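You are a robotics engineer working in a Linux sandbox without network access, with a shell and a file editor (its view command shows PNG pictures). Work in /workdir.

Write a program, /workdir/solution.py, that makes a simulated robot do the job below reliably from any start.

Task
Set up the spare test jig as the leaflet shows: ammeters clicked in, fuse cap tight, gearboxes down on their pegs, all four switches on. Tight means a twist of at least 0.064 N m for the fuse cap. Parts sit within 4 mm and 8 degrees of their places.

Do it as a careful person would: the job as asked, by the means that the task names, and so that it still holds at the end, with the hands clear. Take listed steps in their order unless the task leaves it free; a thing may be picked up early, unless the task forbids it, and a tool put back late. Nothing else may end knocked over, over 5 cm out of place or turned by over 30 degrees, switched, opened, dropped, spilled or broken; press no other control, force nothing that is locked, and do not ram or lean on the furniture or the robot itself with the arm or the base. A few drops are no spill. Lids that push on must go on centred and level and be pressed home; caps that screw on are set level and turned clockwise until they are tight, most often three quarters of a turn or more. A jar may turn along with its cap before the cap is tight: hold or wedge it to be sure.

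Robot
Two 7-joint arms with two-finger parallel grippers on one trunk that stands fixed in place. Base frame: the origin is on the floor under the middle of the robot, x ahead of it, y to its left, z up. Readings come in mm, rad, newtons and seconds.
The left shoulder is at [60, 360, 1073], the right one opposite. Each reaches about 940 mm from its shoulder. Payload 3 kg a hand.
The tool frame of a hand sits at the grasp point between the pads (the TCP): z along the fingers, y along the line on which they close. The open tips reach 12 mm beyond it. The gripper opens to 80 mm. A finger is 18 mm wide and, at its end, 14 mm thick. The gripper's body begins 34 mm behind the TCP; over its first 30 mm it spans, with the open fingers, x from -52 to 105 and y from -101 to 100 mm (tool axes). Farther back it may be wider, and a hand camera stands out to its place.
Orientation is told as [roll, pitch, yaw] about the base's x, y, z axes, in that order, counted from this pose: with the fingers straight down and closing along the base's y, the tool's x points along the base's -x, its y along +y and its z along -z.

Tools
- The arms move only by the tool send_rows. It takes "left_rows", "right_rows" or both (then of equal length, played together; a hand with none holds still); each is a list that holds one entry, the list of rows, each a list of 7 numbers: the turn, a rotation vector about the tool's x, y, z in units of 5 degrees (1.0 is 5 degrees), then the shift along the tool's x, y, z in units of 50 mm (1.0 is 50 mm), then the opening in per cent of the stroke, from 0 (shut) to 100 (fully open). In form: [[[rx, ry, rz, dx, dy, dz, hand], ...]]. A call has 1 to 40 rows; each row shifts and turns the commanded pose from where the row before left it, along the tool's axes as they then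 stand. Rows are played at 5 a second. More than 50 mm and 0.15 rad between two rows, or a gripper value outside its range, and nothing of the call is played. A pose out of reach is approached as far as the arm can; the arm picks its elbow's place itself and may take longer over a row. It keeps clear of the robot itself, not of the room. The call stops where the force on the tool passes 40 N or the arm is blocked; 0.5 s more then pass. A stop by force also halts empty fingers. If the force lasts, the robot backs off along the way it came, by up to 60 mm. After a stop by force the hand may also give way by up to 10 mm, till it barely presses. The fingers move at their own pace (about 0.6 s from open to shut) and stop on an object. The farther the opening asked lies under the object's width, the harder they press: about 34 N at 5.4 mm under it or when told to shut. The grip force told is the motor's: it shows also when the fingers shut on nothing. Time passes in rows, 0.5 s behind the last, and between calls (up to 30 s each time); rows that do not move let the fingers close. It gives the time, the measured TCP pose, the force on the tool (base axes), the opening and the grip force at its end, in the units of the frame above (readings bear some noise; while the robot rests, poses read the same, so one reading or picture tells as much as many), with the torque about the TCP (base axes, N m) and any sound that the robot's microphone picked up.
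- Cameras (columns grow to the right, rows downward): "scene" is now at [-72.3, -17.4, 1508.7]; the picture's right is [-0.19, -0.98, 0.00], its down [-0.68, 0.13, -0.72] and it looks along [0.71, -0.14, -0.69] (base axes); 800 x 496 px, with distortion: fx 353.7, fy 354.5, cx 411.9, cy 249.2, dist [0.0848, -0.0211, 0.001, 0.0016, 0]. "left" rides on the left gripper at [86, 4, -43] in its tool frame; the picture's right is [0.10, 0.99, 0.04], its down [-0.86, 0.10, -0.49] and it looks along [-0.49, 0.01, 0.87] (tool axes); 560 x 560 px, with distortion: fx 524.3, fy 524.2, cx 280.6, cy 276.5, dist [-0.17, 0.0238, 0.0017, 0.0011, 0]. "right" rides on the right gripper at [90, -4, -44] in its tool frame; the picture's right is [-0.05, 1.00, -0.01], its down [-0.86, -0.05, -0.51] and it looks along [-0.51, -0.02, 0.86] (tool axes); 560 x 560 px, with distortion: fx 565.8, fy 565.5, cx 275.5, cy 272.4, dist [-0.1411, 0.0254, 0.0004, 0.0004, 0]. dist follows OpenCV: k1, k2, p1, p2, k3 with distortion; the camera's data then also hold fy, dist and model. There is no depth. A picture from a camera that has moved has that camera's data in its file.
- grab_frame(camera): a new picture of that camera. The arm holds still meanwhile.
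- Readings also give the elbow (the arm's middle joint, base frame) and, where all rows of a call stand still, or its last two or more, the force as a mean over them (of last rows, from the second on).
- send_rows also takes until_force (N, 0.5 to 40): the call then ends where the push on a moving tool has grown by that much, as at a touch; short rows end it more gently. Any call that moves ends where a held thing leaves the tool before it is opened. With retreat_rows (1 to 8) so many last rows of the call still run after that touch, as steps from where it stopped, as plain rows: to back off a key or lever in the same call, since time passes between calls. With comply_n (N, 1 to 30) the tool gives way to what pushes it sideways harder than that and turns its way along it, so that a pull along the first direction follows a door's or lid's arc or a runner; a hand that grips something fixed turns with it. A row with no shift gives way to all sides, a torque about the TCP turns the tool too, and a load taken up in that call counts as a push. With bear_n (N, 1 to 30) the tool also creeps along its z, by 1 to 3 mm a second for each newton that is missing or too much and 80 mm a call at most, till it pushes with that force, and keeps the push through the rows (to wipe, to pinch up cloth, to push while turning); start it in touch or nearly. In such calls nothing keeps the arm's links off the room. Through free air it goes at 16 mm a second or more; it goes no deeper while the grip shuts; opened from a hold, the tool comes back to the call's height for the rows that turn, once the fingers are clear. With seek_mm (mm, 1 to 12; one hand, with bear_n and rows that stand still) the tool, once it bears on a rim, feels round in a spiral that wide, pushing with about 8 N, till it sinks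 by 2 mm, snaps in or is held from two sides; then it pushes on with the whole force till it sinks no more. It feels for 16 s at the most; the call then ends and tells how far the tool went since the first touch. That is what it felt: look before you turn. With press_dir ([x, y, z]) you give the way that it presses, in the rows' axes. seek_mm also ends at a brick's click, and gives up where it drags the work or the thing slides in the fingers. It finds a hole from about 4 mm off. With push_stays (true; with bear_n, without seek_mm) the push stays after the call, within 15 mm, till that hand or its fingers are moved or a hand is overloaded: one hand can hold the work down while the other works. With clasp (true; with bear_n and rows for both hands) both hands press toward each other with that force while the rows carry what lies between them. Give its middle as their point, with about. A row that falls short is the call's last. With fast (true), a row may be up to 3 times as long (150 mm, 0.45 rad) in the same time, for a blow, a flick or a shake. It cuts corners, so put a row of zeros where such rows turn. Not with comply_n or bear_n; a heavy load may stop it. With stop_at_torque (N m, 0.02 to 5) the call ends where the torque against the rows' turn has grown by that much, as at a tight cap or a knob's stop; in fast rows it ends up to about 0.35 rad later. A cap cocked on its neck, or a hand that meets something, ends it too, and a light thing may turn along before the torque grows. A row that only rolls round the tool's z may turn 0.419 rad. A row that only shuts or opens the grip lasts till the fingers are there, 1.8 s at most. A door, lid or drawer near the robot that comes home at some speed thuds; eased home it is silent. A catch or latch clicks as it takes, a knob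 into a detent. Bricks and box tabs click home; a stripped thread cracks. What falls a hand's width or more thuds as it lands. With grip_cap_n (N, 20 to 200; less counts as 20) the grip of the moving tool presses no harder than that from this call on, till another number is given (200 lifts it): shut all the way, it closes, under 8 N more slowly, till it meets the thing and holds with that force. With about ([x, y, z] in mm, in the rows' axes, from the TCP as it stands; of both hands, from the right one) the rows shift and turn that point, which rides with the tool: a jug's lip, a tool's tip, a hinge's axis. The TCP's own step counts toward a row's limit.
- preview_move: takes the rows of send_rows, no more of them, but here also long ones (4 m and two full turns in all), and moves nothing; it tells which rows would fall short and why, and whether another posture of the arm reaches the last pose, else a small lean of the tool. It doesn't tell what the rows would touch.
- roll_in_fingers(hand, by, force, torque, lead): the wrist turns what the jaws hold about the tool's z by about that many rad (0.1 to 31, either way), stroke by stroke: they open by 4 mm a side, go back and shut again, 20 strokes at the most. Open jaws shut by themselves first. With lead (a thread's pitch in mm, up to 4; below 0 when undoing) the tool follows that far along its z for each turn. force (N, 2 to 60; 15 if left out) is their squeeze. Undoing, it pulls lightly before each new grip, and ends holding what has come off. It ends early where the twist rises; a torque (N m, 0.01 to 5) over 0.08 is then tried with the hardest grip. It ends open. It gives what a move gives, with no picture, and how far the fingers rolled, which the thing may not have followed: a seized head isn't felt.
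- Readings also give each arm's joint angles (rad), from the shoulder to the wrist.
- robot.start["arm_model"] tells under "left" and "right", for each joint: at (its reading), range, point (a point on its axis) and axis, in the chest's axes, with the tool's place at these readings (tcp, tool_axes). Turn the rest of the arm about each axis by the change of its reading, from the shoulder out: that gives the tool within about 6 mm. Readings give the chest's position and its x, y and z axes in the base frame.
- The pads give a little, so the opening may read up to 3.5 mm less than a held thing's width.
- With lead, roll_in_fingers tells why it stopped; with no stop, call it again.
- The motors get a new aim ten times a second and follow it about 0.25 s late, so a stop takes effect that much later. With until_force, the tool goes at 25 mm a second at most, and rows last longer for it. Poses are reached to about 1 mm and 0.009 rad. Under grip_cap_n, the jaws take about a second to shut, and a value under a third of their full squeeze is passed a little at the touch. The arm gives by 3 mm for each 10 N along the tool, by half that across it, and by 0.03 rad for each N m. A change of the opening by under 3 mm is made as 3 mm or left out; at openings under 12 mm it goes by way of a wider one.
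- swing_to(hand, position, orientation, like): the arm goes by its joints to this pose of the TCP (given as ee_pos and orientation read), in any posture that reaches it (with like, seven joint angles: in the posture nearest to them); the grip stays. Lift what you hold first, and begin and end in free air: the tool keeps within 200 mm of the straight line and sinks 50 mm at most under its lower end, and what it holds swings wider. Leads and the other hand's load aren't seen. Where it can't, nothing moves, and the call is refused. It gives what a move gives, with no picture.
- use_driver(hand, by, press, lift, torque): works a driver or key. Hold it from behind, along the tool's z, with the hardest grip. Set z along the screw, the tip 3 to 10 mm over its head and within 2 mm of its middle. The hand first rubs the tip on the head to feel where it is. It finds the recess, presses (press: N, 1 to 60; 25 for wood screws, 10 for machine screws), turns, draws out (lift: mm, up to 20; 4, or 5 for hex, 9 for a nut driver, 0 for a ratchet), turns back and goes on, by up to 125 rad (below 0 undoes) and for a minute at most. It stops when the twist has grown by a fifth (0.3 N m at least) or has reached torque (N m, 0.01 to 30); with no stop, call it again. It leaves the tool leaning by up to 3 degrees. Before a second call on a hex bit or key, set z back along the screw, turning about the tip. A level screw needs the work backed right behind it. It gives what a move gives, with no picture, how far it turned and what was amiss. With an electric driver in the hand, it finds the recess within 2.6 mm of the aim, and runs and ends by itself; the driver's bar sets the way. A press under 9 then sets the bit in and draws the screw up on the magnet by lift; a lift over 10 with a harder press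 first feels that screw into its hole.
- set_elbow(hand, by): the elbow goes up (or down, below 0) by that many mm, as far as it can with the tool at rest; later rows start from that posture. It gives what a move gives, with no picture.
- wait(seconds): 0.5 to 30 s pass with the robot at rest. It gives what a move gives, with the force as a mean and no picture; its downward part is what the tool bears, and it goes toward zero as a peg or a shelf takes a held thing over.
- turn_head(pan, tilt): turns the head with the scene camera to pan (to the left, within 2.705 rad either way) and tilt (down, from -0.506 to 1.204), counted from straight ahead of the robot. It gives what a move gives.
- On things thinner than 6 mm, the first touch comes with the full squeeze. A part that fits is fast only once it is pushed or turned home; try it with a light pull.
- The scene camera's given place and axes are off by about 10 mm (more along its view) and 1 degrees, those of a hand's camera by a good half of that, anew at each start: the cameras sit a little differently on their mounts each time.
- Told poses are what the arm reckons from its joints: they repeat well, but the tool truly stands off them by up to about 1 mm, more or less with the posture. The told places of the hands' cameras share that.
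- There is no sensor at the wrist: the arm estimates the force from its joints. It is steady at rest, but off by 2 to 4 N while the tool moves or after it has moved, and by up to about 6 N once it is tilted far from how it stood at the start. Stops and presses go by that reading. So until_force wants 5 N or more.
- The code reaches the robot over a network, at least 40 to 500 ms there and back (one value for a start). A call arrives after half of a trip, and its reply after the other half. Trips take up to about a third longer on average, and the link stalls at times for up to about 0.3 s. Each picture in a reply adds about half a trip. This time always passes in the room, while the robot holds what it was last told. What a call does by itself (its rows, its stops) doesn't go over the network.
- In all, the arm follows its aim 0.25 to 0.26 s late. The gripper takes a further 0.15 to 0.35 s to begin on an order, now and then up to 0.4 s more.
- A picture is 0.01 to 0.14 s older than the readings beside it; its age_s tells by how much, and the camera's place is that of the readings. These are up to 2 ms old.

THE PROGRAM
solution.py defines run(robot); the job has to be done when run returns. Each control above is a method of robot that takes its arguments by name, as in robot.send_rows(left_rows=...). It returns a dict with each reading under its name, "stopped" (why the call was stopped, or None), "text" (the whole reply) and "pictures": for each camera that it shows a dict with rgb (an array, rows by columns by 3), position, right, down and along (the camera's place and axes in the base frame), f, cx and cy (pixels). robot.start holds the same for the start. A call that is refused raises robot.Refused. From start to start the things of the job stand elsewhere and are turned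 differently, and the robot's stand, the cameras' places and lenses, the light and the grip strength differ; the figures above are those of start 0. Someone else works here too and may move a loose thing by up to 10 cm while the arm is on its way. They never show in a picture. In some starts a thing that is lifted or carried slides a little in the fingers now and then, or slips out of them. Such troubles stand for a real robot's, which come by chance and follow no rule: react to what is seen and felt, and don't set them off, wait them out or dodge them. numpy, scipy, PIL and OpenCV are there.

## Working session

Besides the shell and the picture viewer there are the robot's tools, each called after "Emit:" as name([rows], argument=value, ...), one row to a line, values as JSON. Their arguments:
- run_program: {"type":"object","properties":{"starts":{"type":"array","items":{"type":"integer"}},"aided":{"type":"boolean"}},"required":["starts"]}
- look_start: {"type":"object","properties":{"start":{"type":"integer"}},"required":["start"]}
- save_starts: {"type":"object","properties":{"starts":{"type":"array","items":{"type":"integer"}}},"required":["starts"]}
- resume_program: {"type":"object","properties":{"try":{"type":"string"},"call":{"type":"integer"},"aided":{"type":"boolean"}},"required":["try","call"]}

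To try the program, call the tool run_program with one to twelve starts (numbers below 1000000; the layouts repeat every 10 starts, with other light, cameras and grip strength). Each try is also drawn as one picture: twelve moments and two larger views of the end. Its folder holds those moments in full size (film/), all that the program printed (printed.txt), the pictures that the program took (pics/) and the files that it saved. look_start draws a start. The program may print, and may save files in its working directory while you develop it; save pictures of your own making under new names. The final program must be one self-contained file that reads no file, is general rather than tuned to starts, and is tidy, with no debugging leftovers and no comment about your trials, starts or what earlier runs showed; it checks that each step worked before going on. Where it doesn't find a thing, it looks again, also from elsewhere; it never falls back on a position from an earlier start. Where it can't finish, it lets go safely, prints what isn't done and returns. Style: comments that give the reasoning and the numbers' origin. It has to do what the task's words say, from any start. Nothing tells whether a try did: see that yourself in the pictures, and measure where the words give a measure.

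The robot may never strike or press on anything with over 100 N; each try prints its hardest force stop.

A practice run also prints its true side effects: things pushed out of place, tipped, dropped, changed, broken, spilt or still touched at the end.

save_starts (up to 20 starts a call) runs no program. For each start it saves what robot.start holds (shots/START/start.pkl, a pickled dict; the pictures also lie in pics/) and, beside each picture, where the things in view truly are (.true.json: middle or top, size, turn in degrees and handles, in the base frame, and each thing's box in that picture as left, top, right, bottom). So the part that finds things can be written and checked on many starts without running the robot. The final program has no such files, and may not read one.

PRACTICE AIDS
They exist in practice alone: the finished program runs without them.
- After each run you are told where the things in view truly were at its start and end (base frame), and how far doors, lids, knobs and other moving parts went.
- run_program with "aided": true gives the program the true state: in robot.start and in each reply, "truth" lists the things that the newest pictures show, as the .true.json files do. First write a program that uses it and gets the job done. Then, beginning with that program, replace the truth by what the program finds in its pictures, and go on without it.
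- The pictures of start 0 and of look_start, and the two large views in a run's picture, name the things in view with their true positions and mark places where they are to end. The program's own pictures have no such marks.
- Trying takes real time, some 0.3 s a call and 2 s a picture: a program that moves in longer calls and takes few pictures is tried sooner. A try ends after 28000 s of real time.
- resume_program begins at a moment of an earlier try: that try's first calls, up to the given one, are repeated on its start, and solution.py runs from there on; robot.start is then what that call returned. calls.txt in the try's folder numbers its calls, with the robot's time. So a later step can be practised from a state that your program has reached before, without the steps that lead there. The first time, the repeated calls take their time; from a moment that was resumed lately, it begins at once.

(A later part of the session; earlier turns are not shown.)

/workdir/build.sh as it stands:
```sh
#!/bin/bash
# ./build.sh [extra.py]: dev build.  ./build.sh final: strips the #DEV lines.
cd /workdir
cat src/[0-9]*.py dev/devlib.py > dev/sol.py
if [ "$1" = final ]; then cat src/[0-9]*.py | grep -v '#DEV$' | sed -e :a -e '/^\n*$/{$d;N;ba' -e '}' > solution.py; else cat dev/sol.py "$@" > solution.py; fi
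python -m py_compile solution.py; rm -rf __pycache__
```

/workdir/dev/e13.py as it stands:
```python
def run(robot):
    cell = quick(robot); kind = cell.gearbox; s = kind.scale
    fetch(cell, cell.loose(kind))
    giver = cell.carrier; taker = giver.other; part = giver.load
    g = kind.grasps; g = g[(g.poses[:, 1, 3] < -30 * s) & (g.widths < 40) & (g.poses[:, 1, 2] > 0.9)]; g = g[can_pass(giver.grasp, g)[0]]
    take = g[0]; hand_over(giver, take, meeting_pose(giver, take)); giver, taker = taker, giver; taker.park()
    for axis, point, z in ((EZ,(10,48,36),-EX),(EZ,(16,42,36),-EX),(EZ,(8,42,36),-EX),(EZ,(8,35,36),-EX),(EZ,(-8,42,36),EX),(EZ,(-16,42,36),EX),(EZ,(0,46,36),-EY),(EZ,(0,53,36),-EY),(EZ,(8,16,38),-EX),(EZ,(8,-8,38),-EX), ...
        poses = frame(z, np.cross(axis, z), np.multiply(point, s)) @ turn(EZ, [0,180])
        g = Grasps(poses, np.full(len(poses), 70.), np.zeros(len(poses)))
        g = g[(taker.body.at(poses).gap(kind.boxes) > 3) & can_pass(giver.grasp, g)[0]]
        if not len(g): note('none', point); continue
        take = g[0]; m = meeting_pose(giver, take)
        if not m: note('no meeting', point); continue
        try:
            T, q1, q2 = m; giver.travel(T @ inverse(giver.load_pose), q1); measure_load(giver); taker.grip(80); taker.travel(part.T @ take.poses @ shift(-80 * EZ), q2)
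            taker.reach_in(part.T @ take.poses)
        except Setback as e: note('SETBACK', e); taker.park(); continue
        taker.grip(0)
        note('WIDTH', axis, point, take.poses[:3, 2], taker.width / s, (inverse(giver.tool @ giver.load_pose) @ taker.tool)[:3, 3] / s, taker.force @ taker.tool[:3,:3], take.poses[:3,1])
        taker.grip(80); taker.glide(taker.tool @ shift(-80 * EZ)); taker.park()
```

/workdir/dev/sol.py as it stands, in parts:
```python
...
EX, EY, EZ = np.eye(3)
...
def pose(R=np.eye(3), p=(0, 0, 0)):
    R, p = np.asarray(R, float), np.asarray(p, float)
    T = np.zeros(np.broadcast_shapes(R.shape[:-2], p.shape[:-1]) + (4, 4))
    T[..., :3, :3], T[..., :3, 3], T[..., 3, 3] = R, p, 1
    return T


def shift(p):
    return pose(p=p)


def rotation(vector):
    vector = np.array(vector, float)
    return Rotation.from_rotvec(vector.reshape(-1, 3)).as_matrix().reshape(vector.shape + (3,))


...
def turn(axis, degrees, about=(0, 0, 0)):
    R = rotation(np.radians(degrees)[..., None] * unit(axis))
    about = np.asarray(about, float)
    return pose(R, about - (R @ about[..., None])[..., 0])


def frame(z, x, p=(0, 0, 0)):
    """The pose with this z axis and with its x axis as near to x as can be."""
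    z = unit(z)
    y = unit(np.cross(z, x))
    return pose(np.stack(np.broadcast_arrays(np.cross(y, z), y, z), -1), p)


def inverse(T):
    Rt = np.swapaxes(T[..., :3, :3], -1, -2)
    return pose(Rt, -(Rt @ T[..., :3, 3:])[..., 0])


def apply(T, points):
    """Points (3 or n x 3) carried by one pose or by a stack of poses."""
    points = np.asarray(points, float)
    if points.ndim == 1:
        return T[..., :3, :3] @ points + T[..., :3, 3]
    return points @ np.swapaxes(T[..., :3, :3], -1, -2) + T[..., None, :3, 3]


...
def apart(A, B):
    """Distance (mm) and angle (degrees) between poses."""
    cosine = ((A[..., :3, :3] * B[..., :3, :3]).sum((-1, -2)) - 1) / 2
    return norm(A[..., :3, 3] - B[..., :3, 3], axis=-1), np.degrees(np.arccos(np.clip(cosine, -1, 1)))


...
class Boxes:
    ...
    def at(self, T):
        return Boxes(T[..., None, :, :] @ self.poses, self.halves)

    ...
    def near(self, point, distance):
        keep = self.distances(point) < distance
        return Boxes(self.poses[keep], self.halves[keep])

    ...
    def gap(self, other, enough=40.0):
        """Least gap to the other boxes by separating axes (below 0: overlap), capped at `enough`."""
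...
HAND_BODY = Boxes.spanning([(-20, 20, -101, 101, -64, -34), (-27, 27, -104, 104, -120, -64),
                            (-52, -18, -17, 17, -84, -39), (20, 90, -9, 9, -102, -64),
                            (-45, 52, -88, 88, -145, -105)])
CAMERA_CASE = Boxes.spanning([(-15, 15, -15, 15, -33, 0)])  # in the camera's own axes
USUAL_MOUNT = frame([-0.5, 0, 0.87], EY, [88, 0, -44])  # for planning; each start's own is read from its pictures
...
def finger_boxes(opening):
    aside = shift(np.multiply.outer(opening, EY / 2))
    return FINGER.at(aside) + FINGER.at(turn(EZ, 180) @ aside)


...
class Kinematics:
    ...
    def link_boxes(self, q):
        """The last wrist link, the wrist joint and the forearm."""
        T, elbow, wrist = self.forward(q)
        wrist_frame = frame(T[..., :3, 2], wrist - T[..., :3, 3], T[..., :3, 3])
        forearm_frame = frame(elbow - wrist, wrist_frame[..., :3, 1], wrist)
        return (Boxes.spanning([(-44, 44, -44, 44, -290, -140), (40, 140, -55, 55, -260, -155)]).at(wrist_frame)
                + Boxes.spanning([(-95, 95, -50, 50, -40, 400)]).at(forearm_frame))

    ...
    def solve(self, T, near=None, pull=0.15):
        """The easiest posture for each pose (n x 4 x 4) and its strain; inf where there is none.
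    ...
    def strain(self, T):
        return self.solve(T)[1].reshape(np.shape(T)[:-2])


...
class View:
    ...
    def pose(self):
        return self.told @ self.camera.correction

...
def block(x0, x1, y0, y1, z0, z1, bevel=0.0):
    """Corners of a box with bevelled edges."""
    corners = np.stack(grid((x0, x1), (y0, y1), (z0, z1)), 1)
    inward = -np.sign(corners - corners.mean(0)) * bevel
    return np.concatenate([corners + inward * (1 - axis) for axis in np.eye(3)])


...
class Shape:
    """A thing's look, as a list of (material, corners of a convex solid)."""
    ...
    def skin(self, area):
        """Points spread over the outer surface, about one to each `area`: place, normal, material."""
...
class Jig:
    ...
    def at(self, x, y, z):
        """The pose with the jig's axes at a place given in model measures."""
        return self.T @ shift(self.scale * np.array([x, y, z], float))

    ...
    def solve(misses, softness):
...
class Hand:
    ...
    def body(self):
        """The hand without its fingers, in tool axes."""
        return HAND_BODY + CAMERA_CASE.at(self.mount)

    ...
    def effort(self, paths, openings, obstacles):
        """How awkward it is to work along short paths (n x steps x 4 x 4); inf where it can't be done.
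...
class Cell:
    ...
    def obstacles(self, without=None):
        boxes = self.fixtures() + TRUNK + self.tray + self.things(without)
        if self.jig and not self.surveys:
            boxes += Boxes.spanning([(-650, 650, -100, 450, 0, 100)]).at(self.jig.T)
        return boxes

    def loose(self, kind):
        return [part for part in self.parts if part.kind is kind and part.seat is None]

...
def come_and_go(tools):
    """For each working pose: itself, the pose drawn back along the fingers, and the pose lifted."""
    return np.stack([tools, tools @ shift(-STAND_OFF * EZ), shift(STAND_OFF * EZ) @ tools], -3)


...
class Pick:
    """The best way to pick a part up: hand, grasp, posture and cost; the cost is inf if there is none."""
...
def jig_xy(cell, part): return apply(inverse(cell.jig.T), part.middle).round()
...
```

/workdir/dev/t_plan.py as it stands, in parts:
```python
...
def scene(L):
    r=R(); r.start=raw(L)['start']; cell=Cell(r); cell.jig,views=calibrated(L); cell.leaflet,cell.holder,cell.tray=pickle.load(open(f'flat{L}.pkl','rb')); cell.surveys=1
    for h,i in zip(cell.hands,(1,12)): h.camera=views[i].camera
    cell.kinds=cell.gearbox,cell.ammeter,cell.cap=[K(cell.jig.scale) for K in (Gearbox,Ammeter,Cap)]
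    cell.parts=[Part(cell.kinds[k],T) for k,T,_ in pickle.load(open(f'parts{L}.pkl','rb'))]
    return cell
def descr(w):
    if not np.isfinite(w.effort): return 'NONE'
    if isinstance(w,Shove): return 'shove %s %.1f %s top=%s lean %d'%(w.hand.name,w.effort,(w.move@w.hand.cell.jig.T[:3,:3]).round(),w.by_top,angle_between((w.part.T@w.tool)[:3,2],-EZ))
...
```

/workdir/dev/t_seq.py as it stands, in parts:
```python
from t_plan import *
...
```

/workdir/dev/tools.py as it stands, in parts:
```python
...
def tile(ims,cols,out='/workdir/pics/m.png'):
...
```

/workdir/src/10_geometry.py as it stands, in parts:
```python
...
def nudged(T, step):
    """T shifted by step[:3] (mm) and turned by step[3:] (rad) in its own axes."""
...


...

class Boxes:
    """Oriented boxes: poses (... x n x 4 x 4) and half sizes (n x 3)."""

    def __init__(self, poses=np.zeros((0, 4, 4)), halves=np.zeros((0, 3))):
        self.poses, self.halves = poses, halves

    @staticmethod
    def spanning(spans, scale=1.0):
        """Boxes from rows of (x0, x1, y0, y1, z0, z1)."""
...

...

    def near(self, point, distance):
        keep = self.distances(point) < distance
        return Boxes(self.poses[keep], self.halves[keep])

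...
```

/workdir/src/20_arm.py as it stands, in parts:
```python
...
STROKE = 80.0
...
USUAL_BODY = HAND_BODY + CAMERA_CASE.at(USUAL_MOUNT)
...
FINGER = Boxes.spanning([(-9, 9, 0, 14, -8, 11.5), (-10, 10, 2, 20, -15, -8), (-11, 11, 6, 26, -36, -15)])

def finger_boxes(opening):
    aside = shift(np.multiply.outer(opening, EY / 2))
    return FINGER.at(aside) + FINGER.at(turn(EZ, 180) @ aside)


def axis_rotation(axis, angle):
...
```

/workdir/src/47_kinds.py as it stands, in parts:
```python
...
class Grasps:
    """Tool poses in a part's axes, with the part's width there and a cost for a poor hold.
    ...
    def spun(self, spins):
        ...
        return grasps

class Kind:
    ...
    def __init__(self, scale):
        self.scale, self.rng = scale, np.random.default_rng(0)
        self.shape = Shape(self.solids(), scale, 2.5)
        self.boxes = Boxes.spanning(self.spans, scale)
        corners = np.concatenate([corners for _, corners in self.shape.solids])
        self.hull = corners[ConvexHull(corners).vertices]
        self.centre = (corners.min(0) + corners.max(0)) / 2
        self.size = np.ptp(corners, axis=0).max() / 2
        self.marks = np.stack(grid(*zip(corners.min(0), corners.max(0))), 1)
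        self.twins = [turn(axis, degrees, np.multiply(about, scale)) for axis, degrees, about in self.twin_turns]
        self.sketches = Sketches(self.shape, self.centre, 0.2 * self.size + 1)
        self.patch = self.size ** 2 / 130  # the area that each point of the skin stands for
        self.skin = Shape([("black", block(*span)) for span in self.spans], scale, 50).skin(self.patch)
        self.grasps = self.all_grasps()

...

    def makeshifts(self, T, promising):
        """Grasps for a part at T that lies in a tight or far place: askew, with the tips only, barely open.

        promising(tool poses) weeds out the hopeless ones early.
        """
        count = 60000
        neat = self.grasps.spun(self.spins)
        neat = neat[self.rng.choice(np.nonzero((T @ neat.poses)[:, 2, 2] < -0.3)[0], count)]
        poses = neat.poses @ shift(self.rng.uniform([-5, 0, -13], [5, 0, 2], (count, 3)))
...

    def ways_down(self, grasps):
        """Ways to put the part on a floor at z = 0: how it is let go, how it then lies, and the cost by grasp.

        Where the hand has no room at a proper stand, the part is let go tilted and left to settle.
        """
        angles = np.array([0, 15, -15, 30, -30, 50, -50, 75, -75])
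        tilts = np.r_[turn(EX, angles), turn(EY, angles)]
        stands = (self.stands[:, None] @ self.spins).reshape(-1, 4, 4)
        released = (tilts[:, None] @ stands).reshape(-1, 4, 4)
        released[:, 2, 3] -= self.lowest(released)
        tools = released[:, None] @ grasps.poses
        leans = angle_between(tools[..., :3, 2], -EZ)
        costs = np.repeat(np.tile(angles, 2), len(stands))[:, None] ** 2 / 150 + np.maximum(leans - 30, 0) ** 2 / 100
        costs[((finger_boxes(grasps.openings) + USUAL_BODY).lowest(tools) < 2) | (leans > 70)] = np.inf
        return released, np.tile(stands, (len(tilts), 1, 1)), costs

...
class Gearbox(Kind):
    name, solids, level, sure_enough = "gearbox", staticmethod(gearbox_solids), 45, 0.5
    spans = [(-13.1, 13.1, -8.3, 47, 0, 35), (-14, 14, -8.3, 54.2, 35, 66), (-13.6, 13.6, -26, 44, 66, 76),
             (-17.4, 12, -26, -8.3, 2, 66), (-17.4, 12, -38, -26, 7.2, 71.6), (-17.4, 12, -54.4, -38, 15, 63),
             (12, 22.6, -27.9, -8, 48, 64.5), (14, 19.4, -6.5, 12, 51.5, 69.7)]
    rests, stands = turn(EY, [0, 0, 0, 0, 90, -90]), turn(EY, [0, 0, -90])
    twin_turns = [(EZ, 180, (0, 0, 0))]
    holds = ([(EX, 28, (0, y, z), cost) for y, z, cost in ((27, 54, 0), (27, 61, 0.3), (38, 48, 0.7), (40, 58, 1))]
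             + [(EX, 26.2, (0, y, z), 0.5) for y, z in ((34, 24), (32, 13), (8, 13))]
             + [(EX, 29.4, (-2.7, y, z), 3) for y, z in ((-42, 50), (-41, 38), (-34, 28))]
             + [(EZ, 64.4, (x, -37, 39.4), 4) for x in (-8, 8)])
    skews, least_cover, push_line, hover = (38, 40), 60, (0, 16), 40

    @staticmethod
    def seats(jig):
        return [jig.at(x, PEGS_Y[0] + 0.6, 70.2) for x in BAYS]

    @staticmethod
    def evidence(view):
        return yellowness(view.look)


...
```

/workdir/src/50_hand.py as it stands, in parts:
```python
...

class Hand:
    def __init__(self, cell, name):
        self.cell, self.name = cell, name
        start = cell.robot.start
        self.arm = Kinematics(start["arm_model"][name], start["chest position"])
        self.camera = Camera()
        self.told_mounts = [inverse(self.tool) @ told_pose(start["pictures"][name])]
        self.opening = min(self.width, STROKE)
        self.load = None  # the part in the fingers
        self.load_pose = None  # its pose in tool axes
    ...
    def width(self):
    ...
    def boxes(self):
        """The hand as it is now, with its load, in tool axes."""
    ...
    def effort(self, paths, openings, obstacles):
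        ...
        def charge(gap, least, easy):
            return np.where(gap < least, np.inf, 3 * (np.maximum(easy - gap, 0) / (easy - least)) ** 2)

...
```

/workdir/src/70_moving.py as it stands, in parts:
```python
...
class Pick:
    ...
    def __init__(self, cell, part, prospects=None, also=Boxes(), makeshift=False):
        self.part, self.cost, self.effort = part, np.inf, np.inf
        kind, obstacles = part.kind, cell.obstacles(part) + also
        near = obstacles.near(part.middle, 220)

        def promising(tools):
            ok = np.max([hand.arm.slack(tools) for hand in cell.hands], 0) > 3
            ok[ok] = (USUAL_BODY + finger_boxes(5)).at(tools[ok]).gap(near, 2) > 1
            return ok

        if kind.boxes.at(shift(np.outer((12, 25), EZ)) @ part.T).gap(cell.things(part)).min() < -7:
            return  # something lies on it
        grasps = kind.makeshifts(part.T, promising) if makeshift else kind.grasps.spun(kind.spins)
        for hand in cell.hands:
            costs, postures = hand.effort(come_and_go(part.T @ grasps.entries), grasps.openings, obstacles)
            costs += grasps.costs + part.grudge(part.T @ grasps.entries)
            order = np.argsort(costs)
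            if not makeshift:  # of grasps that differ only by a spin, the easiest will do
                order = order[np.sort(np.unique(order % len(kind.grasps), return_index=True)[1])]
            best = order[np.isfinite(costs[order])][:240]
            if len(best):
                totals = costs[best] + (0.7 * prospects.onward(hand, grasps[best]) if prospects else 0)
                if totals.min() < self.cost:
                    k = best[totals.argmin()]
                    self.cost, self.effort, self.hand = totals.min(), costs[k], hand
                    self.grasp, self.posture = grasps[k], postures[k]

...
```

```bash
cd /workdir && sed -i 's/ & (g.poses\[:, 1, 2\] > 0.9)\]; g = g\[can_pass(giver.grasp, g)\[0\]\]/]; g = g[can_pass(giver.grasp, g)[0]]; g = g[np.argsort(-g.poses[:, 1, 2] + g.poses[:, 1, 3] \/ 30)]/' dev/e13.py && ./build.sh dev/e13.py
```

```text
(no output)
```

Emit:
run_program(starts=[5], aided=true)

```text
start 5: the program ran to its end; ended at 281 s after 176 calls; force stops 0; side effects: rj gearbox2 is still touched; picture: runs/028_start5/film.png
truly, at the start (base frame, mm): yellow gearbox middle [694.0, 229.0, 784.0], turned 8.0 degrees; yellow gearbox middle [640.0, 66.0, 784.0], turned 29.0 degrees; yellow gearbox middle [888.0, -63.0, 784.0], turned 115.0 degrees; yellow gearbox middle [844.0, 248.0, 784.0], turned 56.0 degrees; plug-in ammeter middle [832.0, -568.0, 764.0], turned -120.0 degrees; plug-in ammeter middle [762.0, -717.0, 764.0], turned 148.0 degrees; plug-in ammeter middle [655.0, -681.0, 768.0], turned 90.0 degrees; fuse cap middle [501.0, -585.0, 757.0], turned 7.0 degrees; spare jig first switch middle [620.0, -52.0, 807.0], turned to -0.0 degrees (shut 0.0, open 32.0); spare jig fourth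 switch middle [559.0, -324.0, 807.0], turned to -0.0 degrees (shut 0.0, open 32.0); spare jig second switch middle [600.0, -142.0, 807.0], turned to -0.0 degrees (shut 0.0, open 32.0); spare jig third switch middle [579.0, -233.0, 807.0], turned to -0.0 degrees (shut 0.0, open 32.0); gearbox holder middle [810.0, 106.0, 755.0], turned -97.0 degrees
truly, at the end (base frame, mm): yellow gearbox middle [694.0, 229.0, 784.0], turned 8.0 degrees; yellow gearbox middle [687.0, -114.0, 945.0], turned -74.0 degrees; yellow gearbox middle [888.0, -63.0, 784.0], turned 115.0 degrees; yellow gearbox middle [844.0, 248.0, 784.0], turned 56.0 degrees; plug-in ammeter middle [832.0, -568.0, 764.0], turned -120.0 degrees; plug-in ammeter middle [762.0, -717.0, 764.0], turned 148.0 degrees; plug-in ammeter middle [814.0, -664.0, 764.0], turned 172.0 degrees; plug-in ammeter middle [655.0, -681.0, 768.0], turned 90.0 degrees; fuse cap middle [501.0, -585.0, 757.0], turned 7.0 degrees; gearbox holder middle [810.0, 106.0, 755.0], turned -97.0 degrees; spare jig fourth switch middle [559.0, -324.0, 807.0], turned to -0.0 degrees (shut 0.0, open 32.0); test jig leaflet middle [1023.0, -324.0, 878.0], turned -101.0 degrees
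truly, parts that move: spare jig first switch turns from 0 (shut) to 32 (open) degrees: -0 at the start, -0 to -0 on the way, -0 at the end; spare jig fourth switch turns from 0 (shut) to 32 (open) degrees: -0 at the start, -0 to -0 on the way, -0 at the end; spare jig second switch turns from 0 (shut) to 32 (open) degrees: -0 at the start, -0 to -0 on the way, -0 at the end; spare jig third switch turns from 0 (shut) to 32 (open) degrees: -0 at the start, -0 to -0 on the way, -0 at the end
```

```bash
cd /workdir && grep -hE "WIDTH|none|SETB|no meet" runs/028*/log.txt | cut -c1-150
```

```text
43 74s WIDTH [0. 0. 1.] (10, 48, 36) [-1. 0. 0.] 73.0 [10.43 48.01 36.32] [-0.59 -0.64 0.87] [ 0. 0. -1.]
57 96s WIDTH [0. 0. 1.] (16, 42, 36) [-1. 0. 0.] 74.4 [15.74 42.33 36.91] [ 0.41 -2.32 0.08] [ 0. 0. -1.]
74 120s WIDTH [0. 0. 1.] (8, 42, 36) [-1. 0. 0.] 75.1 [ 7.66 42.11 36.69] [-1.47 -2.22 -1.13] [ 0. 0. -1.]
88 142s WIDTH [0. 0. 1.] (8, 35, 36) [-1. 0. 0.] 76.6 [ 7.67 35.68 37.35] [-0.11 -3.43 0.63] [ 0. 0. -1.]
105 169s WIDTH [0. 0. 1.] (-8, 42, 36) [1. 0. 0.] 74.7 [-8.9 41.53 37.68] [-0.33 1.11 -1.69] [0. 0. 1.]
123 195s WIDTH [0. 0. 1.] (-16, 42, 36) [1. 0. 0.] 74.4 [-15.5 42.12 36.86] [ 1.53 -1.54 -0.2 ] [0. 0. 1.]
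141 225s WIDTH [0. 0. 1.] (0, 46, 36) [ 0. -1. 0.] 74.0 [ 0.26 46.36 36.74] [-0.46 2.63 0.07] [0. 0. 1.]
157 252s WIDTH [0. 0. 1.] (0, 53, 36) [ 0. -1. 0.] 72.3 [-0.45 52.65 35.77] [0.8 1.72 1.97] [0. 0. 1.]
172 276s WIDTH [0. 0. 1.] (8, 16, 38) [-1. 0. 0.] 79.0 [ 7.66 15.51 39.08] [-2.13 -4. -1.88] [ 0. 0. -1.]
175 281s none (8, -8, 38)
175 281s none (8, -30, 39)
```

```bash
cd /workdir; cd dev; cat > t_lean.py <<'EOF'
from t_plan import *
import sol
for L,xy in ((0,(-228,106)),(9,(-241,170))):
    cell=scene(L); kind=cell.gearbox; part=min(cell.loose(kind),key=lambda p:norm(jig_xy(cell,p)[:2]-xy)); cell.parts=[part]
    J=inverse(cell.jig.T); print(L,(J@part.T).round(2),'tray',(J@cell.tray.poses[0]).round(2)[:2])
    rng=kind.rng; n=60000; s=kind.scale; hand=cell.hands[0]
    for name,pt,w in (('nose',(12,-39,39.4),62),('rear',(12,49,36.3),72.6),('top',(0,0,74),27.2)):
        if name=='top':
            poses=shift((pt+rng.uniform([0,-45,-15],[0,50,12],(n,3)))*s)@turn(EX,rng.uniform(-60,60,n))@frame(-EZ,EY)@turn(EZ,rng.choice([0,180],n))
        else: poses=shift((pt+rng.uniform([-8,-4,0],[10,4,0],(n,3)))*s)@turn(EZ,rng.uniform(-50,50,n))@frame(-EX,EY)@turn(EZ,rng.choice([0,180],n))
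        sk=rng.uniform(-1,1,(n,2))*[60 if name=='top' else 35,20]
        ent=poses@pose(rotation(np.insert(np.radians(sk),1,0,1)))
        ok=(HAND_BODY+CAMERA_CASE.at(USUAL_MOUNT)).at(part.T@ent).gap(cell.obstacles(part).near(part.middle,200),4)>3
        ok[ok]=finger_boxes(w*s+5).at(part.T@ent[ok]).gap(cell.obstacles(part).near(part.middle,200),4)>-3
        ent,sk=ent[ok][:8000],sk[ok][:8000]
        x,y,z=np.moveaxis(apply(inverse(ent),kind.skin[0]),-1,0)
        passed=np.where((abs(x)<10.5)&(z<12.5),np.interp(z,(-16,-15,-9,-8),(6,2,2,0)),200); hi,lo=(y-passed).max(1),(y+passed).min(1)
        ent=ent@shift(np.outer(hi+lo,EY/2)); op=hi-lo+4
        ax=kind.skin[1][:,0 if name=='top' else 2]; inn=(abs(x)<9)&(z<11.5)&(z>-10)
        depth=np.minimum(np.where(inn&(ax>.9),11.5-z,0).max(1),np.where(inn&(ax<-.9),11.5-z,0).max(1))
        c,_=hand.effort(come_and_go(part.T@ent),op,cell.obstacles(part)); c[op>80]=np.inf
        print(name,ok.sum(),np.isfinite(c).sum())
        for k in np.argsort(np.where(np.isfinite(c),c/4-np.minimum(depth,8)+abs(sk).sum(1)/6,np.inf))[:4]: print('   eff %.1f depth %.1f'%(c[k],depth[k]),'skew',sk[k].round(),'op %.0f'%op[k],(ent[k,:3,3]/s).round(),ent[k,:3,2].round(2))
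EOF
python t_lean.py
```

```text
0 [[  -0.69    0.19    0.7  -252.87]
 [  -0.01   -0.97    0.25   96.49]
 [   0.72    0.17    0.67   10.77]
 [   0.      0.      0.      1.  ]] tray [[   0.97    0.26    0.   -324.  ]
 [  -0.26    0.97    0.    120.  ]]
nose 8957 1924
   eff 5.3 depth 9.2 skew [9. 0.] op 64 [ 20. -36.  43.] [-0.94 -0.31 -0.16]
   eff 4.7 depth 11.8 skew [11.  0.] op 64 [ 20. -36.  43.] [-0.84 -0.51 -0.19]
   eff 5.0 depth 11.0 skew [-11.   0.] op 64 [ 19. -36.  43.] [-0.93 -0.3  -0.19]
   eff 6.5 depth 9.5 skew [8. 2.] op 68 [ 21. -38.  41.] [-0.89 -0.44 -0.14]
rear 14309 3736
   eff 3.0 depth 8.6 skew [-4.  1.] op 80 [13. 52. 39.] [-0.97 -0.23 -0.06]
   eff 3.2 depth 8.1 skew [-4.  1.] op 80 [14. 51. 39.] [-0.99 -0.13 -0.08]
   eff 4.4 depth 10.9 skew [ 3. -1.] op 80 [13. 46. 38.] [-0.97 -0.26 -0.05]
   eff 4.5 depth 15.2 skew [-3. -1.] op 80 [ 7. 52. 38.] [-0.97 -0.23 -0.05]
top 321 28
   eff 6.6 depth 13.5 skew [-54. -10.] op 47 [12. 12. 67.] [-0.81 -0.23 -0.54]
   eff 8.8 depth 16.0 skew [59. -1.] op 50 [13.  3. 63.] [-0.86 -0.06 -0.51]
   eff 7.0 depth 15.4 skew [-58.  -6.] op 52 [12. 13. 63.] [-0.85 -0.19 -0.49]
   eff 7.8 depth 13.8 skew [ 57. -10.] op 46 [13. -5. 66.] [-0.83 -0.19 -0.52]
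9 [[  -0.77    0.05    0.64 -264.48]
 [  -0.04   -1.      0.03  169.07]
 [   0.64   -0.      0.77    9.09]
 [   0.      0.      0.      1.  ]] tray [[   0.99    0.1     0.   -332.  ]
 [  -0.1     0.99    0.    132.  ]]
nose 16148 1627
   eff 6.9 depth 10.9 skew [-11.   0.] op 68 [ 19. -36.  43.] [-0.93 -0.3  -0.19]
   eff 6.2 depth 12.2 skew [14. -1.] op 64 [ 19. -36.  46.] [-0.9  -0.37 -0.24]
   eff 9.1 depth 11.3 skew [9. 2.] op 66 [ 19. -35.  47.] [-0.96 -0.23 -0.16]
   eff 8.8 depth 10.9 skew [10.  1.] op 68 [ 19. -37.  43.] [-0.94 -0.3  -0.18]
rear 9245 3842
   eff 2.9 depth 8.5 skew [-17.   2.] op 78 [13. 46. 45.] [-0.88 -0.37 -0.29]
   eff 2.7 depth 8.7 skew [-19.  -1.] op 79 [10. 51. 46.] [-0.9  -0.29 -0.32]
   eff 4.1 depth 8.5 skew [18. -1.] op 79 [13. 47. 46.] [-0.85 -0.43 -0.3 ]
   eff 2.8 depth 7.3 skew [-16.  -0.] op 78 [12. 51. 45.] [-0.9  -0.32 -0.28]
top 6050 1413
   eff 6.4 depth 9.0 skew [-27.  -1.] op 49 [ 9. -4. 72.] [-0.46 -0.02 -0.89]
   eff 7.2 depth 13.2 skew [29. -0.] op 51 [  8. -10.  68.] [-0.48 -0.01 -0.88]
   eff 7.5 depth 7.3 skew [-21.  -3.] op 47 [ 7. -7. 74.] [-0.37 -0.01 -0.93]
   eff 9.7 depth 7.1 skew [-17.  -4.] op 44 [ 6. -2. 75.] [-0.29 -0.07 -0.95]
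```

```bash
cd /workdir && python - <<'EOF'
p='src/47_kinds.py'; s=open(p).read()
a=s.index('    def makeshifts(self'); b=s.index('    def ways_down(')
s=s[:a]+'''    def makeshifts(self, T, tightness):
        """Grasps for a part at T that lies in a tight or far place: askew, with the tips only, barely open.

        They grow out of the neat ones by rounds of random changes, in which the best of each lives on.
        tightness(tool poses, openings) is the cost for a lack of room round the hand.
        """
        neat = self.grasps.spun(self.spins)
        stems = self.rng.choice(np.nonzero((T @ neat.poses)[:, 2, 2] < -0.3)[0], 9000)
        # A change is a slide along the tool's axes, a turn about them, and an opening beyond the width.
        skew_x, skew_z = np.radians(self.skews)
        low, high = np.array([(-6, 6), (-10, 10), (-14, 2), (-skew_x, skew_x), (-0.1, 0.1), (-skew_z, skew_z), (2, 26)]).T
        changes = self.rng.uniform(low, high, (len(stems), 7))
        changes[:, [1, 3, 5, 6]] *= self.rng.uniform(0.2, 1, (len(stems), 1))
        for spread, keep in ((0.2, 400), (0.12, 250), (0.08, 160), (0.05, 160), (0.03, 160), (0, 160)):
            grasps, flaws = self.changed(neat[stems], changes)
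            order = np.argsort(grasps.costs + 4 * flaws + 3 * (flaws > 0) + tightness(T @ grasps.entries, grasps.openings))
            best = first_of_each(order, stems[order])[:keep]
            steps = self.rng.normal(size=(4000 // keep, len(best), 7)) * spread * (high - low)
            steps *= self.rng.random(steps.shape) < 0.5
            steps[0] = 0
            stems, changes = np.tile(stems[best], len(steps)), np.clip(changes[best] + steps, low, high).reshape(-1, 7)
        return grasps[best[flaws[best] == 0]]

    def changed(self, neat, changes):
        """Changed grasps, and by how much (about mm) each falls short of being usable on this part."""
        poses = nudged(neat.poses, changes[:, :6] * [1, 0, 1, 0, 1, 0])
        entries = nudged(poses, changes[:, :6] * [0, 1, 0, 1, 0, 1])
        openings = np.minimum(neat.widths + changes[:, 6], STROKE)
        clearance = finger_boxes(openings).at(entries).gap(self.boxes, 5)
        cover = np.minimum(self.cover(poses, entries, neat.widths), self.cover(poses, poses, neat.widths))
        costs = (neat.costs + 1 + 5 * ((changes[:, [3, 5]] / np.radians(self.skews)) ** 2).sum(1)
                 + 8 * self.least_cover / (cover + 0.2 * self.least_cover) + 4 / np.maximum(clearance, 1))
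        flaws = [1.7 - clearance, 1 - TIP_TRACK(openings).at(entries).gap(self.boxes, 1), 4 - 4 * cover / self.least_cover,
                 3 - HAND_BODY.at(entries).gap(self.boxes, 3), -2 - finger_boxes(neat.widths).at(poses).gap(self.boxes, 0)]
        return Grasps(poses, neat.widths, costs, openings, entries), np.maximum(flaws, 0).sum(0)

    def cover(self, poses, entries, widths):
        """The area of the part's faces that the poorer of the two pads meets as the fingers shut."""
        spots = apply(inverse(poses) @ entries, PAD_SPOTS)
        closing = (inverse(poses) @ entries)[:, None, :3, 1]
        areas = []
        for side in (1, -1):
            met = spots + closing * (side * (widths[:, None, None] / 2 - 1.6) - spots[..., 1:2]) / closing[..., 1:2]
            areas.append(self.boxes.contain(apply(poses, met)).mean(1) * PAD_AREA)
        return np.minimum(*areas)

'''+s[b:]
s=s.replace("TIP_TRACK(openings)","finger_boxes(openings, TIP_TRACK)")
s=s.replace('''        self.patch = self.size ** 2 / 130  # the area that each point of the skin stands for
        self.skin = Shape([("black", block(*span)) for span in self.spans], scale, 50).skin(self.patch)
''','''        self.skin = Shape([("black", block(*span)) for span in self.spans], scale, 50).skin(self.size ** 2 / 130)
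''')
s=s.replace('''(-13.6, 13.6, -26, 44, 66, 76),
''','''(-13.6, 13.6, -26, 38, 66, 76),
             (-13.6, 13.6, 38, 50, 66, 72.8),
''')
s=s.replace('''             + [(EZ, 64.4, (x, -37, 39.4), 4) for x in (-8, 8)])''','''             + [(EX, 27.2, (0, -17, 79), 3)]
             + [(EZ, 64.4, (x, -37, 39.4), 5) for x in (-8, 8)]
             + [(EZ, 72.8, (x, 48, 36.4), 4) for x in (-8, 8)])''')
open(p,'w').write(s)

p='src/10_geometry.py'; s=open(p).read()
s=s.replace('''class Boxes:''','''def first_of_each(items, groups):
    """The items that come first in their group, in their order."""
    return items[np.sort(np.unique(groups, return_index=True)[1])]


class Boxes:''')
s=s.replace('''    def near(self, point, distance):''','''    def contain(self, points):
        flat, inside = np.float32(points.reshape(-1, 3).T), False
        for T, half in zip(np.float32(inverse(self.poses)), np.float32(self.halves)):
            inside = inside | (abs(T[:3, :3] @ flat + T[:3, 3:]) < half[:, None]).all(0)
        return inside.reshape(points.shape[:-1])

    def near(self, point, distance):''')
open(p,'w').write(s)

p='src/20_arm.py'; s=open(p).read()
s=s.replace('''

def finger_boxes(opening):
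    aside = shift(np.multiply.outer(opening, EY / 2))
    return FINGER.at(aside) + FINGER.at(turn(EZ, 180) @ aside)''','''TIP_TRACK = Boxes.spanning([(-9, 9, 0, 14, -60, 11.5)])  # what a tip sweeps on its way in
# The pad's middle, 16 x 18 mm, and spots spread evenly over it.
PAD_AREA, PAD_SPOTS = 16 * 18, np.array([(k * 0.618 % 1 * 16 - 8, 0, (k + 0.5) * 18 / 48 - 8) for k in range(48)])


def finger_boxes(opening, finger=FINGER):
    aside = shift(np.multiply.outer(opening, EY / 2))
    return finger.at(aside) + finger.at(turn(EZ, 180) @ aside)''')
open(p,'w').write(s)

p='src/70_moving.py'; s=open(p).read()
a=s.index('        def promising(tools):'); b=s.index('        if kind.boxes.at(shift(np.outer((12, 25)')
s=s[:a]+'''        def tightness(tools, openings):
            slack = np.max([hand.arm.slack(tools) for hand in cell.hands], 0)
            cost = squeeze(slack, 6, 30)
            for T in np.moveaxis(come_and_go(tools), 1, 0)[:2]:
                cost += squeeze(finger_boxes(openings).at(T).gap(near, 5), 1, 5) + squeeze(USUAL_BODY.at(T).gap(near, 15), 5, 15)
            return cost

'''+s[b:]
s=s.replace("kind.makeshifts(part.T, promising)","kind.makeshifts(part.T, tightness)")
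s=s.replace("order = order[np.sort(np.unique(order % len(kind.grasps), return_index=True)[1])]","order = first_of_each(order, order % len(kind.grasps))")
open(p,'w').write(s)

p='src/50_hand.py'; s=open(p).read()
s=s.replace('''class Hand:
''','''def squeeze(gap, least, easy):
    """A cost for a narrow gap: none where it is easy, 3 at the least that will do, and steeply more under that."""
    return np.where(gap < least, 6 + 3 * (least - gap), 3 * (np.maximum(easy - gap, 0) / (easy - least)) ** 2)


class Hand:
''')
s=s.replace("np.where(gap < least, np.inf, 3 * (np.maximum(easy - gap, 0) / (easy - least)) ** 2)","np.where(gap < least, np.inf, squeeze(gap, least, easy))")
open(p,'w').write(s)
EOF
./build.sh dev/full.py; cd dev; ./par.sh t_seq.py
```

```text
L 0 scale 0.988
   fuse cap [305. 128.  15.] up [-0.02  1.    0.01] pick right 6.7 (2.0) lean 1 w36 o46 skew 0 22.1 5.8
   gearbox [-228.  106.   39.] up [0.72 0.17 0.67] NONE inf 5.9
L 1 scale 1.013
   fuse cap [267.  61.  10.] up [-0.04  1.   -0.01] pick right 13.0 (7.1) lean 21 w20 o31 skew 13 15.8 11.4
   gearbox [-228.   50.   44.] up [ 0.28 -0.01  0.96] pick left 8.6 (6.1) lean 24 w28 o43 skew 21 8.6 9.2
   gearbox [-434.  261.   40.] up [-0.01  0.    1.  ] pick left 12.2 (4.7) lean 43 w28 o48 skew 18 12.2 8.0
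   gearbox [-165.  280.   39.] up [-0.01  0.    1.  ] pick left 19.8 (10.0) lean 34 w28 o53 skew 32 19.8 5.6
L 2 scale 1.052
   fuse cap [245. -35.  11.] up [0.14 0.99 0.  ] pick right 12.2 (9.2) lean 13 w38 o59 skew 5 27.6 13.4
   gearbox [-265.  286.   41.] up [-0.    0.01  1.  ] pick left 12.8 (5.9) lean 23 w29 o50 skew 23 12.8 5.5
   gearbox [-467.  263.   40.] up [ 0.01 -0.    1.  ] pick left 15.9 (8.3) lean 37 w30 o54 skew 23 15.9 2.1
L 3 scale 1.065
   ammeter [172. 283.  17.] up [ 0.02 -1.   -0.02] pick right 18.8 (7.1) lean 11 w62 o75 skew 10 18.8 9.4
   ammeter [ 92. 300.  26.] up [0.01 0.77 0.63] shove right 36.4 [ 28. -12.   0.] top=True lean 42 0 4.5
   fuse cap [533.  45.  11.] up [ 0.01  1.   -0.01] pick right 3.4 (0.5) lean 10 w22 o32 skew 0 6.3 9.0
   gearbox [-190.  265.   41.] up [0.   0.01 1.  ] pick left 9.9 (4.3) lean 16 w29 o44 skew 7 9.9 2.9
L 4 scale 1.08
   fuse cap [411. 136.  17.] up [-0.24  0.97  0.04] pick right 7.2 (2.0) lean 4 w39 o49 skew 0 22.6 6.8
   gearbox [-228.   64.   48.] up [-0.17  0.1   0.98] pick left 7.8 (5.3) lean 10 w30 o53 skew 21 7.8 2.9
L 5 scale 0.927
   fuse cap [395.  -2.   9.] up [ 0.01  1.   -0.02] pick right 5.8 (1.5) lean 11 w19 o29 skew 0 8.6 6.1
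   gearbox [-199.  260.   36.] up [-0.01  0.    1.  ] pick right 9.7 (0.3) lean 19 w25 o35 skew 0 9.7 2.7
L 6 scale 0.934
   ammeter [472. 272.  18.] up [0.12 0.99 0.04] pick right 10.4 (2.0) lean 43 w54 o64 skew 0 10.4 3.3
   fuse cap [397. 264.   9.] up [0.22 0.98 0.01] pick right 22.5 (11.4) lean 37 w34 o49 skew 12 37.9 10.1
L 7 scale 1.006
   fuse cap [340. 377.  11.] up [ 0.06  1.   -0.02] pick right 15.3 (2.5) lean 41 w20 o30 skew 0 17.6 10.0
   gearbox [-150.  268.   39.] up [0.01 0.01 1.  ] pick left 12.0 (4.9) lean 22 w28 o45 skew 12 12.0 2.9
L 8 scale 1.082
   fuse cap [502.  79.  19.] up [ 0.   -0.01 -1.  ] pick right 4.4 (1.9) lean 19 w22 o32 skew 0 24.7 8.5
   gearbox [-444.  189.   42.] up [-0.01 -0.    1.  ] pick left 12.5 (6.1) lean 33 w30 o54 skew 25 12.5 5.3
   gearbox [-240.  246.   43.] up [ 0. -0.  1.] pick left 13.5 (7.1) lean 21 w31 o51 skew 10 13.5 2.7
L 9 scale 1.055
   ammeter [401. 395.  15.] up [-0.02  1.    0.01] pick right 9.9 (2.0) lean 21 w61 o71 skew 0 9.9 5.6
   fuse cap [244. 296.  11.] up [ 0.18  0.98 -0.01] pick right 6.3 (1.5) lean 30 w21 o31 skew 0 9.2 8.6
   gearbox [-241.  170.   43.] up [ 0.64 -0.    0.77] shove left 20.0 [-231.  -66.    0.] top=True lean 8 0 8.6
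```

```bash
cd /workdir/dev; cat > t_lean2.py <<'EOF'
from t_plan import *
for L,xy,kn in ((0,(-228,106),0),(9,(-241,170),0),(3,(92,300),1)):
    cell=scene(L); kind=cell.kinds[kn]; part=min(cell.loose(kind),key=lambda p:norm(jig_xy(cell,p)[:2]-xy)); cell.parts=[part]
    old=kind.changed; rec={}
    def ch(n,c):
        g,f=old(n,c); rec['g'],rec['f']=g,f; return g,f
    kind.changed=ch; om=kind.makeshifts
    def mk(T,t): rec['t']=t; r=om(T,t); rec['r']=r; return r
    kind.makeshifts=mk
    w=Pick(cell,part,makeshift=True); print(L,descr(w),len(rec['r']))
    g,f=rec['g'],rec['f']; t=rec['t'](part.T@g.entries,g.openings); o=np.argsort(g.costs+4*f+3*(f>0)+t); o=first_of_each(o,(g.widths[o]*10).round()+np.sign(g.poses[o,1,0]))
    ob=cell.obstacles(part)
    for k in o[:8]:
        T=part.T@g.entries[k]; P=come_and_go(T)
        print('  w%.0f o%.0f cost %.1f flaw %.1f tight %.1f'%(g.widths[k],g.openings[k],g.costs[k],f[k],t[k]),(g.poses[k,:3,3]/kind.scale).round(),'skew %.0f'%apart(g.poses[k],g.entries[k])[1],'fing',finger_boxes(g.openings[k]).at(P).gap(ob).round(),'body',USUAL_BODY.at(P).gap(ob).round(),'slack',[h.arm.slack(T).round() for h in cell.hands],'strain',[h.arm.strain(P).round() for h in cell.hands])
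EOF
python t_lean2.py | sed 's/np.float64//g; s/array//g'
```

```text
0 NONE 27
  w64 o75 cost 17.0 flaw 1.0 tight 17.2 [ 13. -33.  39.] skew 10 fing [-2. 40. 34.] body [ 8. 40. 40.] slack [(12.0), (-131.0)] strain [([8., 6., 6.]), ([inf, inf, inf])]
  w64 o70 cost 23.7 flaw 3.1 tight 15.1 [ 15. -36.  39.] skew 11 fing [-1. 40. 40.] body [10. 40. 40.] slack [(7.0), (-133.0)] strain [([10.,  6.,  6.]), ([inf, inf, inf])]
  w28 o52 cost 13.1 flaw 0.0 tight 54.5 [-0. 44. 67.] skew 36 fing [-5.  5. 13.] body [-3. 10. 10.] slack [(47.0), (46.0)] strain [([3., 3., 3.]), ([3., 3., 3.])]
  w28 o51 cost 12.4 flaw 0.0 tight 55.9 [ 0. 37. 66.] skew 38 fing [-6.  8. 10.] body [-3. 15. 15.] slack [(41.0), (35.0)] strain [([3., 3., 3.]), ([4., 3., 3.])]
  w27 o42 cost 49.6 flaw 4.0 tight 58.3 [ -0. -16.  91.] skew 33 fing [-2.  5. 13.] body [-6. 36. 31.] slack [(-49.0), (6.0)] strain [([inf, inf, inf]), ([10.,  6.,  7.])]
  w26 o46 cost 16.2 flaw 0.3 tight 121.0 [ 0. 46. 34.] skew 39 fing [-10.  14.  22.] body [-20.  21.   9.] slack [(153.0), (68.0)] strain [([3., 2., 2.]), ([10., 12.,  9.])]
  w26 o40 cost 19.7 flaw 3.6 tight 105.4 [-0. 41. 13.] skew 39 fing [ 2. 14. 21.] body [-28.  13.   0.] slack [(147.0), (55.0)] strain [([3., 3., 3.]), ([4., 3., 3.])]
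  w27 o31 cost 47.0 flaw 4.0 tight 80.9 [  0. -21.  86.] skew 14 fing [-6.  2.  4.] body [-9. 10. 13.] slack [(-81.0), (7.0)] strain [([inf, inf, inf]), ([10.,  5.,  7.])]
9 NONE 20
  w68 o77 cost 21.8 flaw 2.4 tight 5.0 [ 11. -38.  39.] skew 13 fing [ 3. 40. 40.] body [ 6. 40. 40.] slack [(11.0), (-248.0)] strain [([8., 5., 6.]), ([inf, inf, inf])]
  w68 o80 cost 16.8 flaw 2.8 tight 12.2 [ 11. -33.  39.] skew 18 fing [ 0. 40. 40.] body [ 9. 40. 40.] slack [(9.0), (-248.0)] strain [([9., 6., 6.]), ([inf, inf, inf])]
  w30 o56 cost 15.0 flaw 0.8 tight 25.2 [-0. 27. 71.] skew 40 fing [-4. 16. 13.] body [ 5. 37. 36.] slack [(23.0), (-114.0)] strain [([5., 5., 4.]), ([inf, inf, inf])]
  w30 o47 cost 13.8 flaw 0.1 tight 29.8 [ 0. 22. 72.] skew 36 fing [-1. 16. 17.] body [ 2. 40. 40.] slack [(8.0), (-131.0)] strain [([ 8., inf,  7.]), ([inf, inf, inf])]
  w77 o80 cost 20.9 flaw 7.7 tight 11.1 [12. 45. 36.] skew 12 fing [ 0. 39. 31.] body [ 6. 40. 40.] slack [(71.0), (-222.0)] strain [([4., 4., 4.]), ([inf, inf, inf])]
  w77 o80 cost 48.3 flaw 4.0 tight 0.1 [20. 47. 36.] skew 27 fing [ 7. 40. 40.] body [13. 40. 40.] slack [(65.0), (-232.0)] strain [([3., 3., 3.]), ([inf, inf, inf])]
  w31 o46 cost 18.1 flaw 7.5 tight 29.8 [ -3. -42.  53.] skew 41 fing [-6. 25. 25.] body [18. 40. 40.] slack [(9.0), (-144.0)] strain [([8., 5., 6.]), ([inf, inf, inf])]
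  w31 o56 cost 20.7 flaw 1.5 tight 52.6 [ -3. -44.  51.] skew 44 fing [-7. 24. 24.] body [ 8. 19. 19.] slack [(1.0), (-150.0)] strain [([inf,  7., 10.]), ([inf, inf, inf])]
3 NONE 140
  w68 o80 cost 8.4 flaw 0.0 tight 5.9 [-0. 16. 44.] skew 12 fing [24. 34. 40.] body [ 5. 25. 40.] slack [(-24.0), (6.0)] strain [([inf, 10., inf]), ([11.,  4.,  6.])]
  w68 o80 cost 9.5 flaw 0.0 tight 5.8 [ 0. 17. 49.] skew 7 fing [24. 38. 40.] body [ 5. 29. 40.] slack [(-16.0), (7.0)] strain [([inf,  6., inf]), ([10.,  4.,  6.])]
  w62 o68 cost 50.0 flaw 4.0 tight 29.0 [-22.  28.  29.] skew 24 fing [-0. 13. 27.] body [ 1. 22. 31.] slack [(-49.0), (7.0)] strain [([inf, inf, inf]), ([15.,  6., 10.])]
  w62 o74 cost 50.3 flaw 4.0 tight 75.0 [15. 28. 29.] skew 24 fing [-4. 14. 23.] body [ 1. 16. 26.] slack [(-72.0), (-4.0)] strain [([inf, inf, inf]), ([inf,  5., 12.])]
```

```bash
cd /workdir/dev; cat > t_l3.py <<'EOF'
from t_plan import *
cell=scene(3); kind=cell.ammeter; part=min(cell.loose(kind),key=lambda p:norm(jig_xy(cell,p)[:2]-(92,300))); cell.parts=[part]
rec={}; om=kind.makeshifts
def mk(T,t): r=om(T,t); rec['r']=r; return r
kind.makeshifts=mk; Pick(cell,part,makeshift=True); g=rec['r']; h=cell.hands[1]; ob=cell.obstacles(part); J=inverse(cell.jig.T)
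print('shoulder',apply(J,h.arm.shoulder),apply(J,cell.hands[0].arm.shoulder))
for k in range(10):
    T=part.T@g.entries[k]; q,s=h.arm.solve(T); lb=h.arm.link_boxes(q[0])
    print((J@T)[:3,3].round(),(J@T)[:3,2].round(2),(J@T)[:3,0].round(2),'slack %.0f'%h.arm.slack(T),s.round(),q.round(2),'body %.1f'%h.body.at(T).gap(ob),[round(float(Boxes(lb.poses[i:i+1],lb.halves[i:i+1]).gap(ob))) for i in range(3)],[round(float(Boxes(h.body.poses[i:i+1],h.body.halves[i:i+1]).at(T).gap(ob))) for i in range(6)])
EOF
python t_l3.py
```

```text
shoulder [ 487.62 -485.43  336.24] [-230.62 -535.64  336.24]
[ 94. 307.  54.] [-0.14  0.57 -0.81] [0.16 0.82 0.55] slack 6 [11.] [[ 0.49  1.41 -0.2   0.73 -0.    0.4  -2.43]] body 5.1 [40, -16, -3] [16, 13, 5, 40, 29, 28]
[ 92. 310.  58.] [-0.1   0.64 -0.77] [0.11 0.77 0.63] slack 7 [10.] [[ 0.51  1.42 -0.25  0.74 -0.13  0.36 -2.34]] body 5.1 [40, -22, -13] [24, 19, 5, 40, 32, 37]
[ 93. 311.  60.] [-0.08  0.68 -0.73] [-0.15  0.71  0.69] slack 9 [10.] [[ 0.54  1.41 -0.33  0.77 -0.16  0.29 -2.52]] body 4.1 [40, -21, -24] [20, 18, 4, 40, 27, 40]
[ 96. 314.  55.] [-0.14  0.64 -0.76] [-0.01  0.76  0.65] slack 6 [11.] [[ 0.48  1.43 -0.21  0.73 -0.11  0.31 -2.52]] body 3.3 [40, -23, -20] [35, 29, 3, 40, 30, 33]
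[ 95. 305.  50.] [-0.18  0.52 -0.83] [-0.16  0.82  0.55] slack 6 [11.] [[ 0.42  1.41 -0.05  0.72 -0.09  0.44 -2.79]] body 5.2 [40, -13, 1] [20, 27, 5, 40, 40, 24]
[ 94. 309.  53.] [-0.21  0.52 -0.83] [-0.03  0.84  0.54] slack 4 [13.] [[ 0.39  1.43 -0.    0.67 -0.1   0.45 -2.7 ]] body 7.0 [40, -10, 2] [36, 33, 7, 40, 37, 20]
[ 94. 315.  55.] [-0.13  0.69 -0.72] [0.08 0.73 0.68] slack 6 [11.] [[ 0.51  1.45 -0.28  0.73 -0.14  0.25 -2.34]] body 0.5 [40, -23, -34] [25, 18, 0, 40, 19, 38]
[ 93. 291.  43.] [-0.08  0.49 -0.87] [-0.15  0.86  0.49] slack 6 [10.] [[ 0.48  1.39 -0.16  0.74 -0.07  0.54 -2.7 ]] body 1.3 [40, -3, 8] [9, 18, 1, 40, 35, 27]
[ 94. 302.  50.] [-0.16  0.5  -0.85] [-0.08  0.85  0.52] slack 5 [12.] [[ 0.43  1.41 -0.06  0.69 -0.09  0.49 -2.7 ]] body 4.1 [40, -7, 7] [26, 29, 4, 40, 40, 23]
[ 95. 305.  47.] [-0.14  0.57 -0.81] [0.12 0.82 0.55] slack 6 [11.] [[ 0.46  1.41 -0.14  0.73 -0.1   0.41 -2.43]] body -0.6 [40, -21, -8] [15, 12, -1, 40, 26, 26]
```

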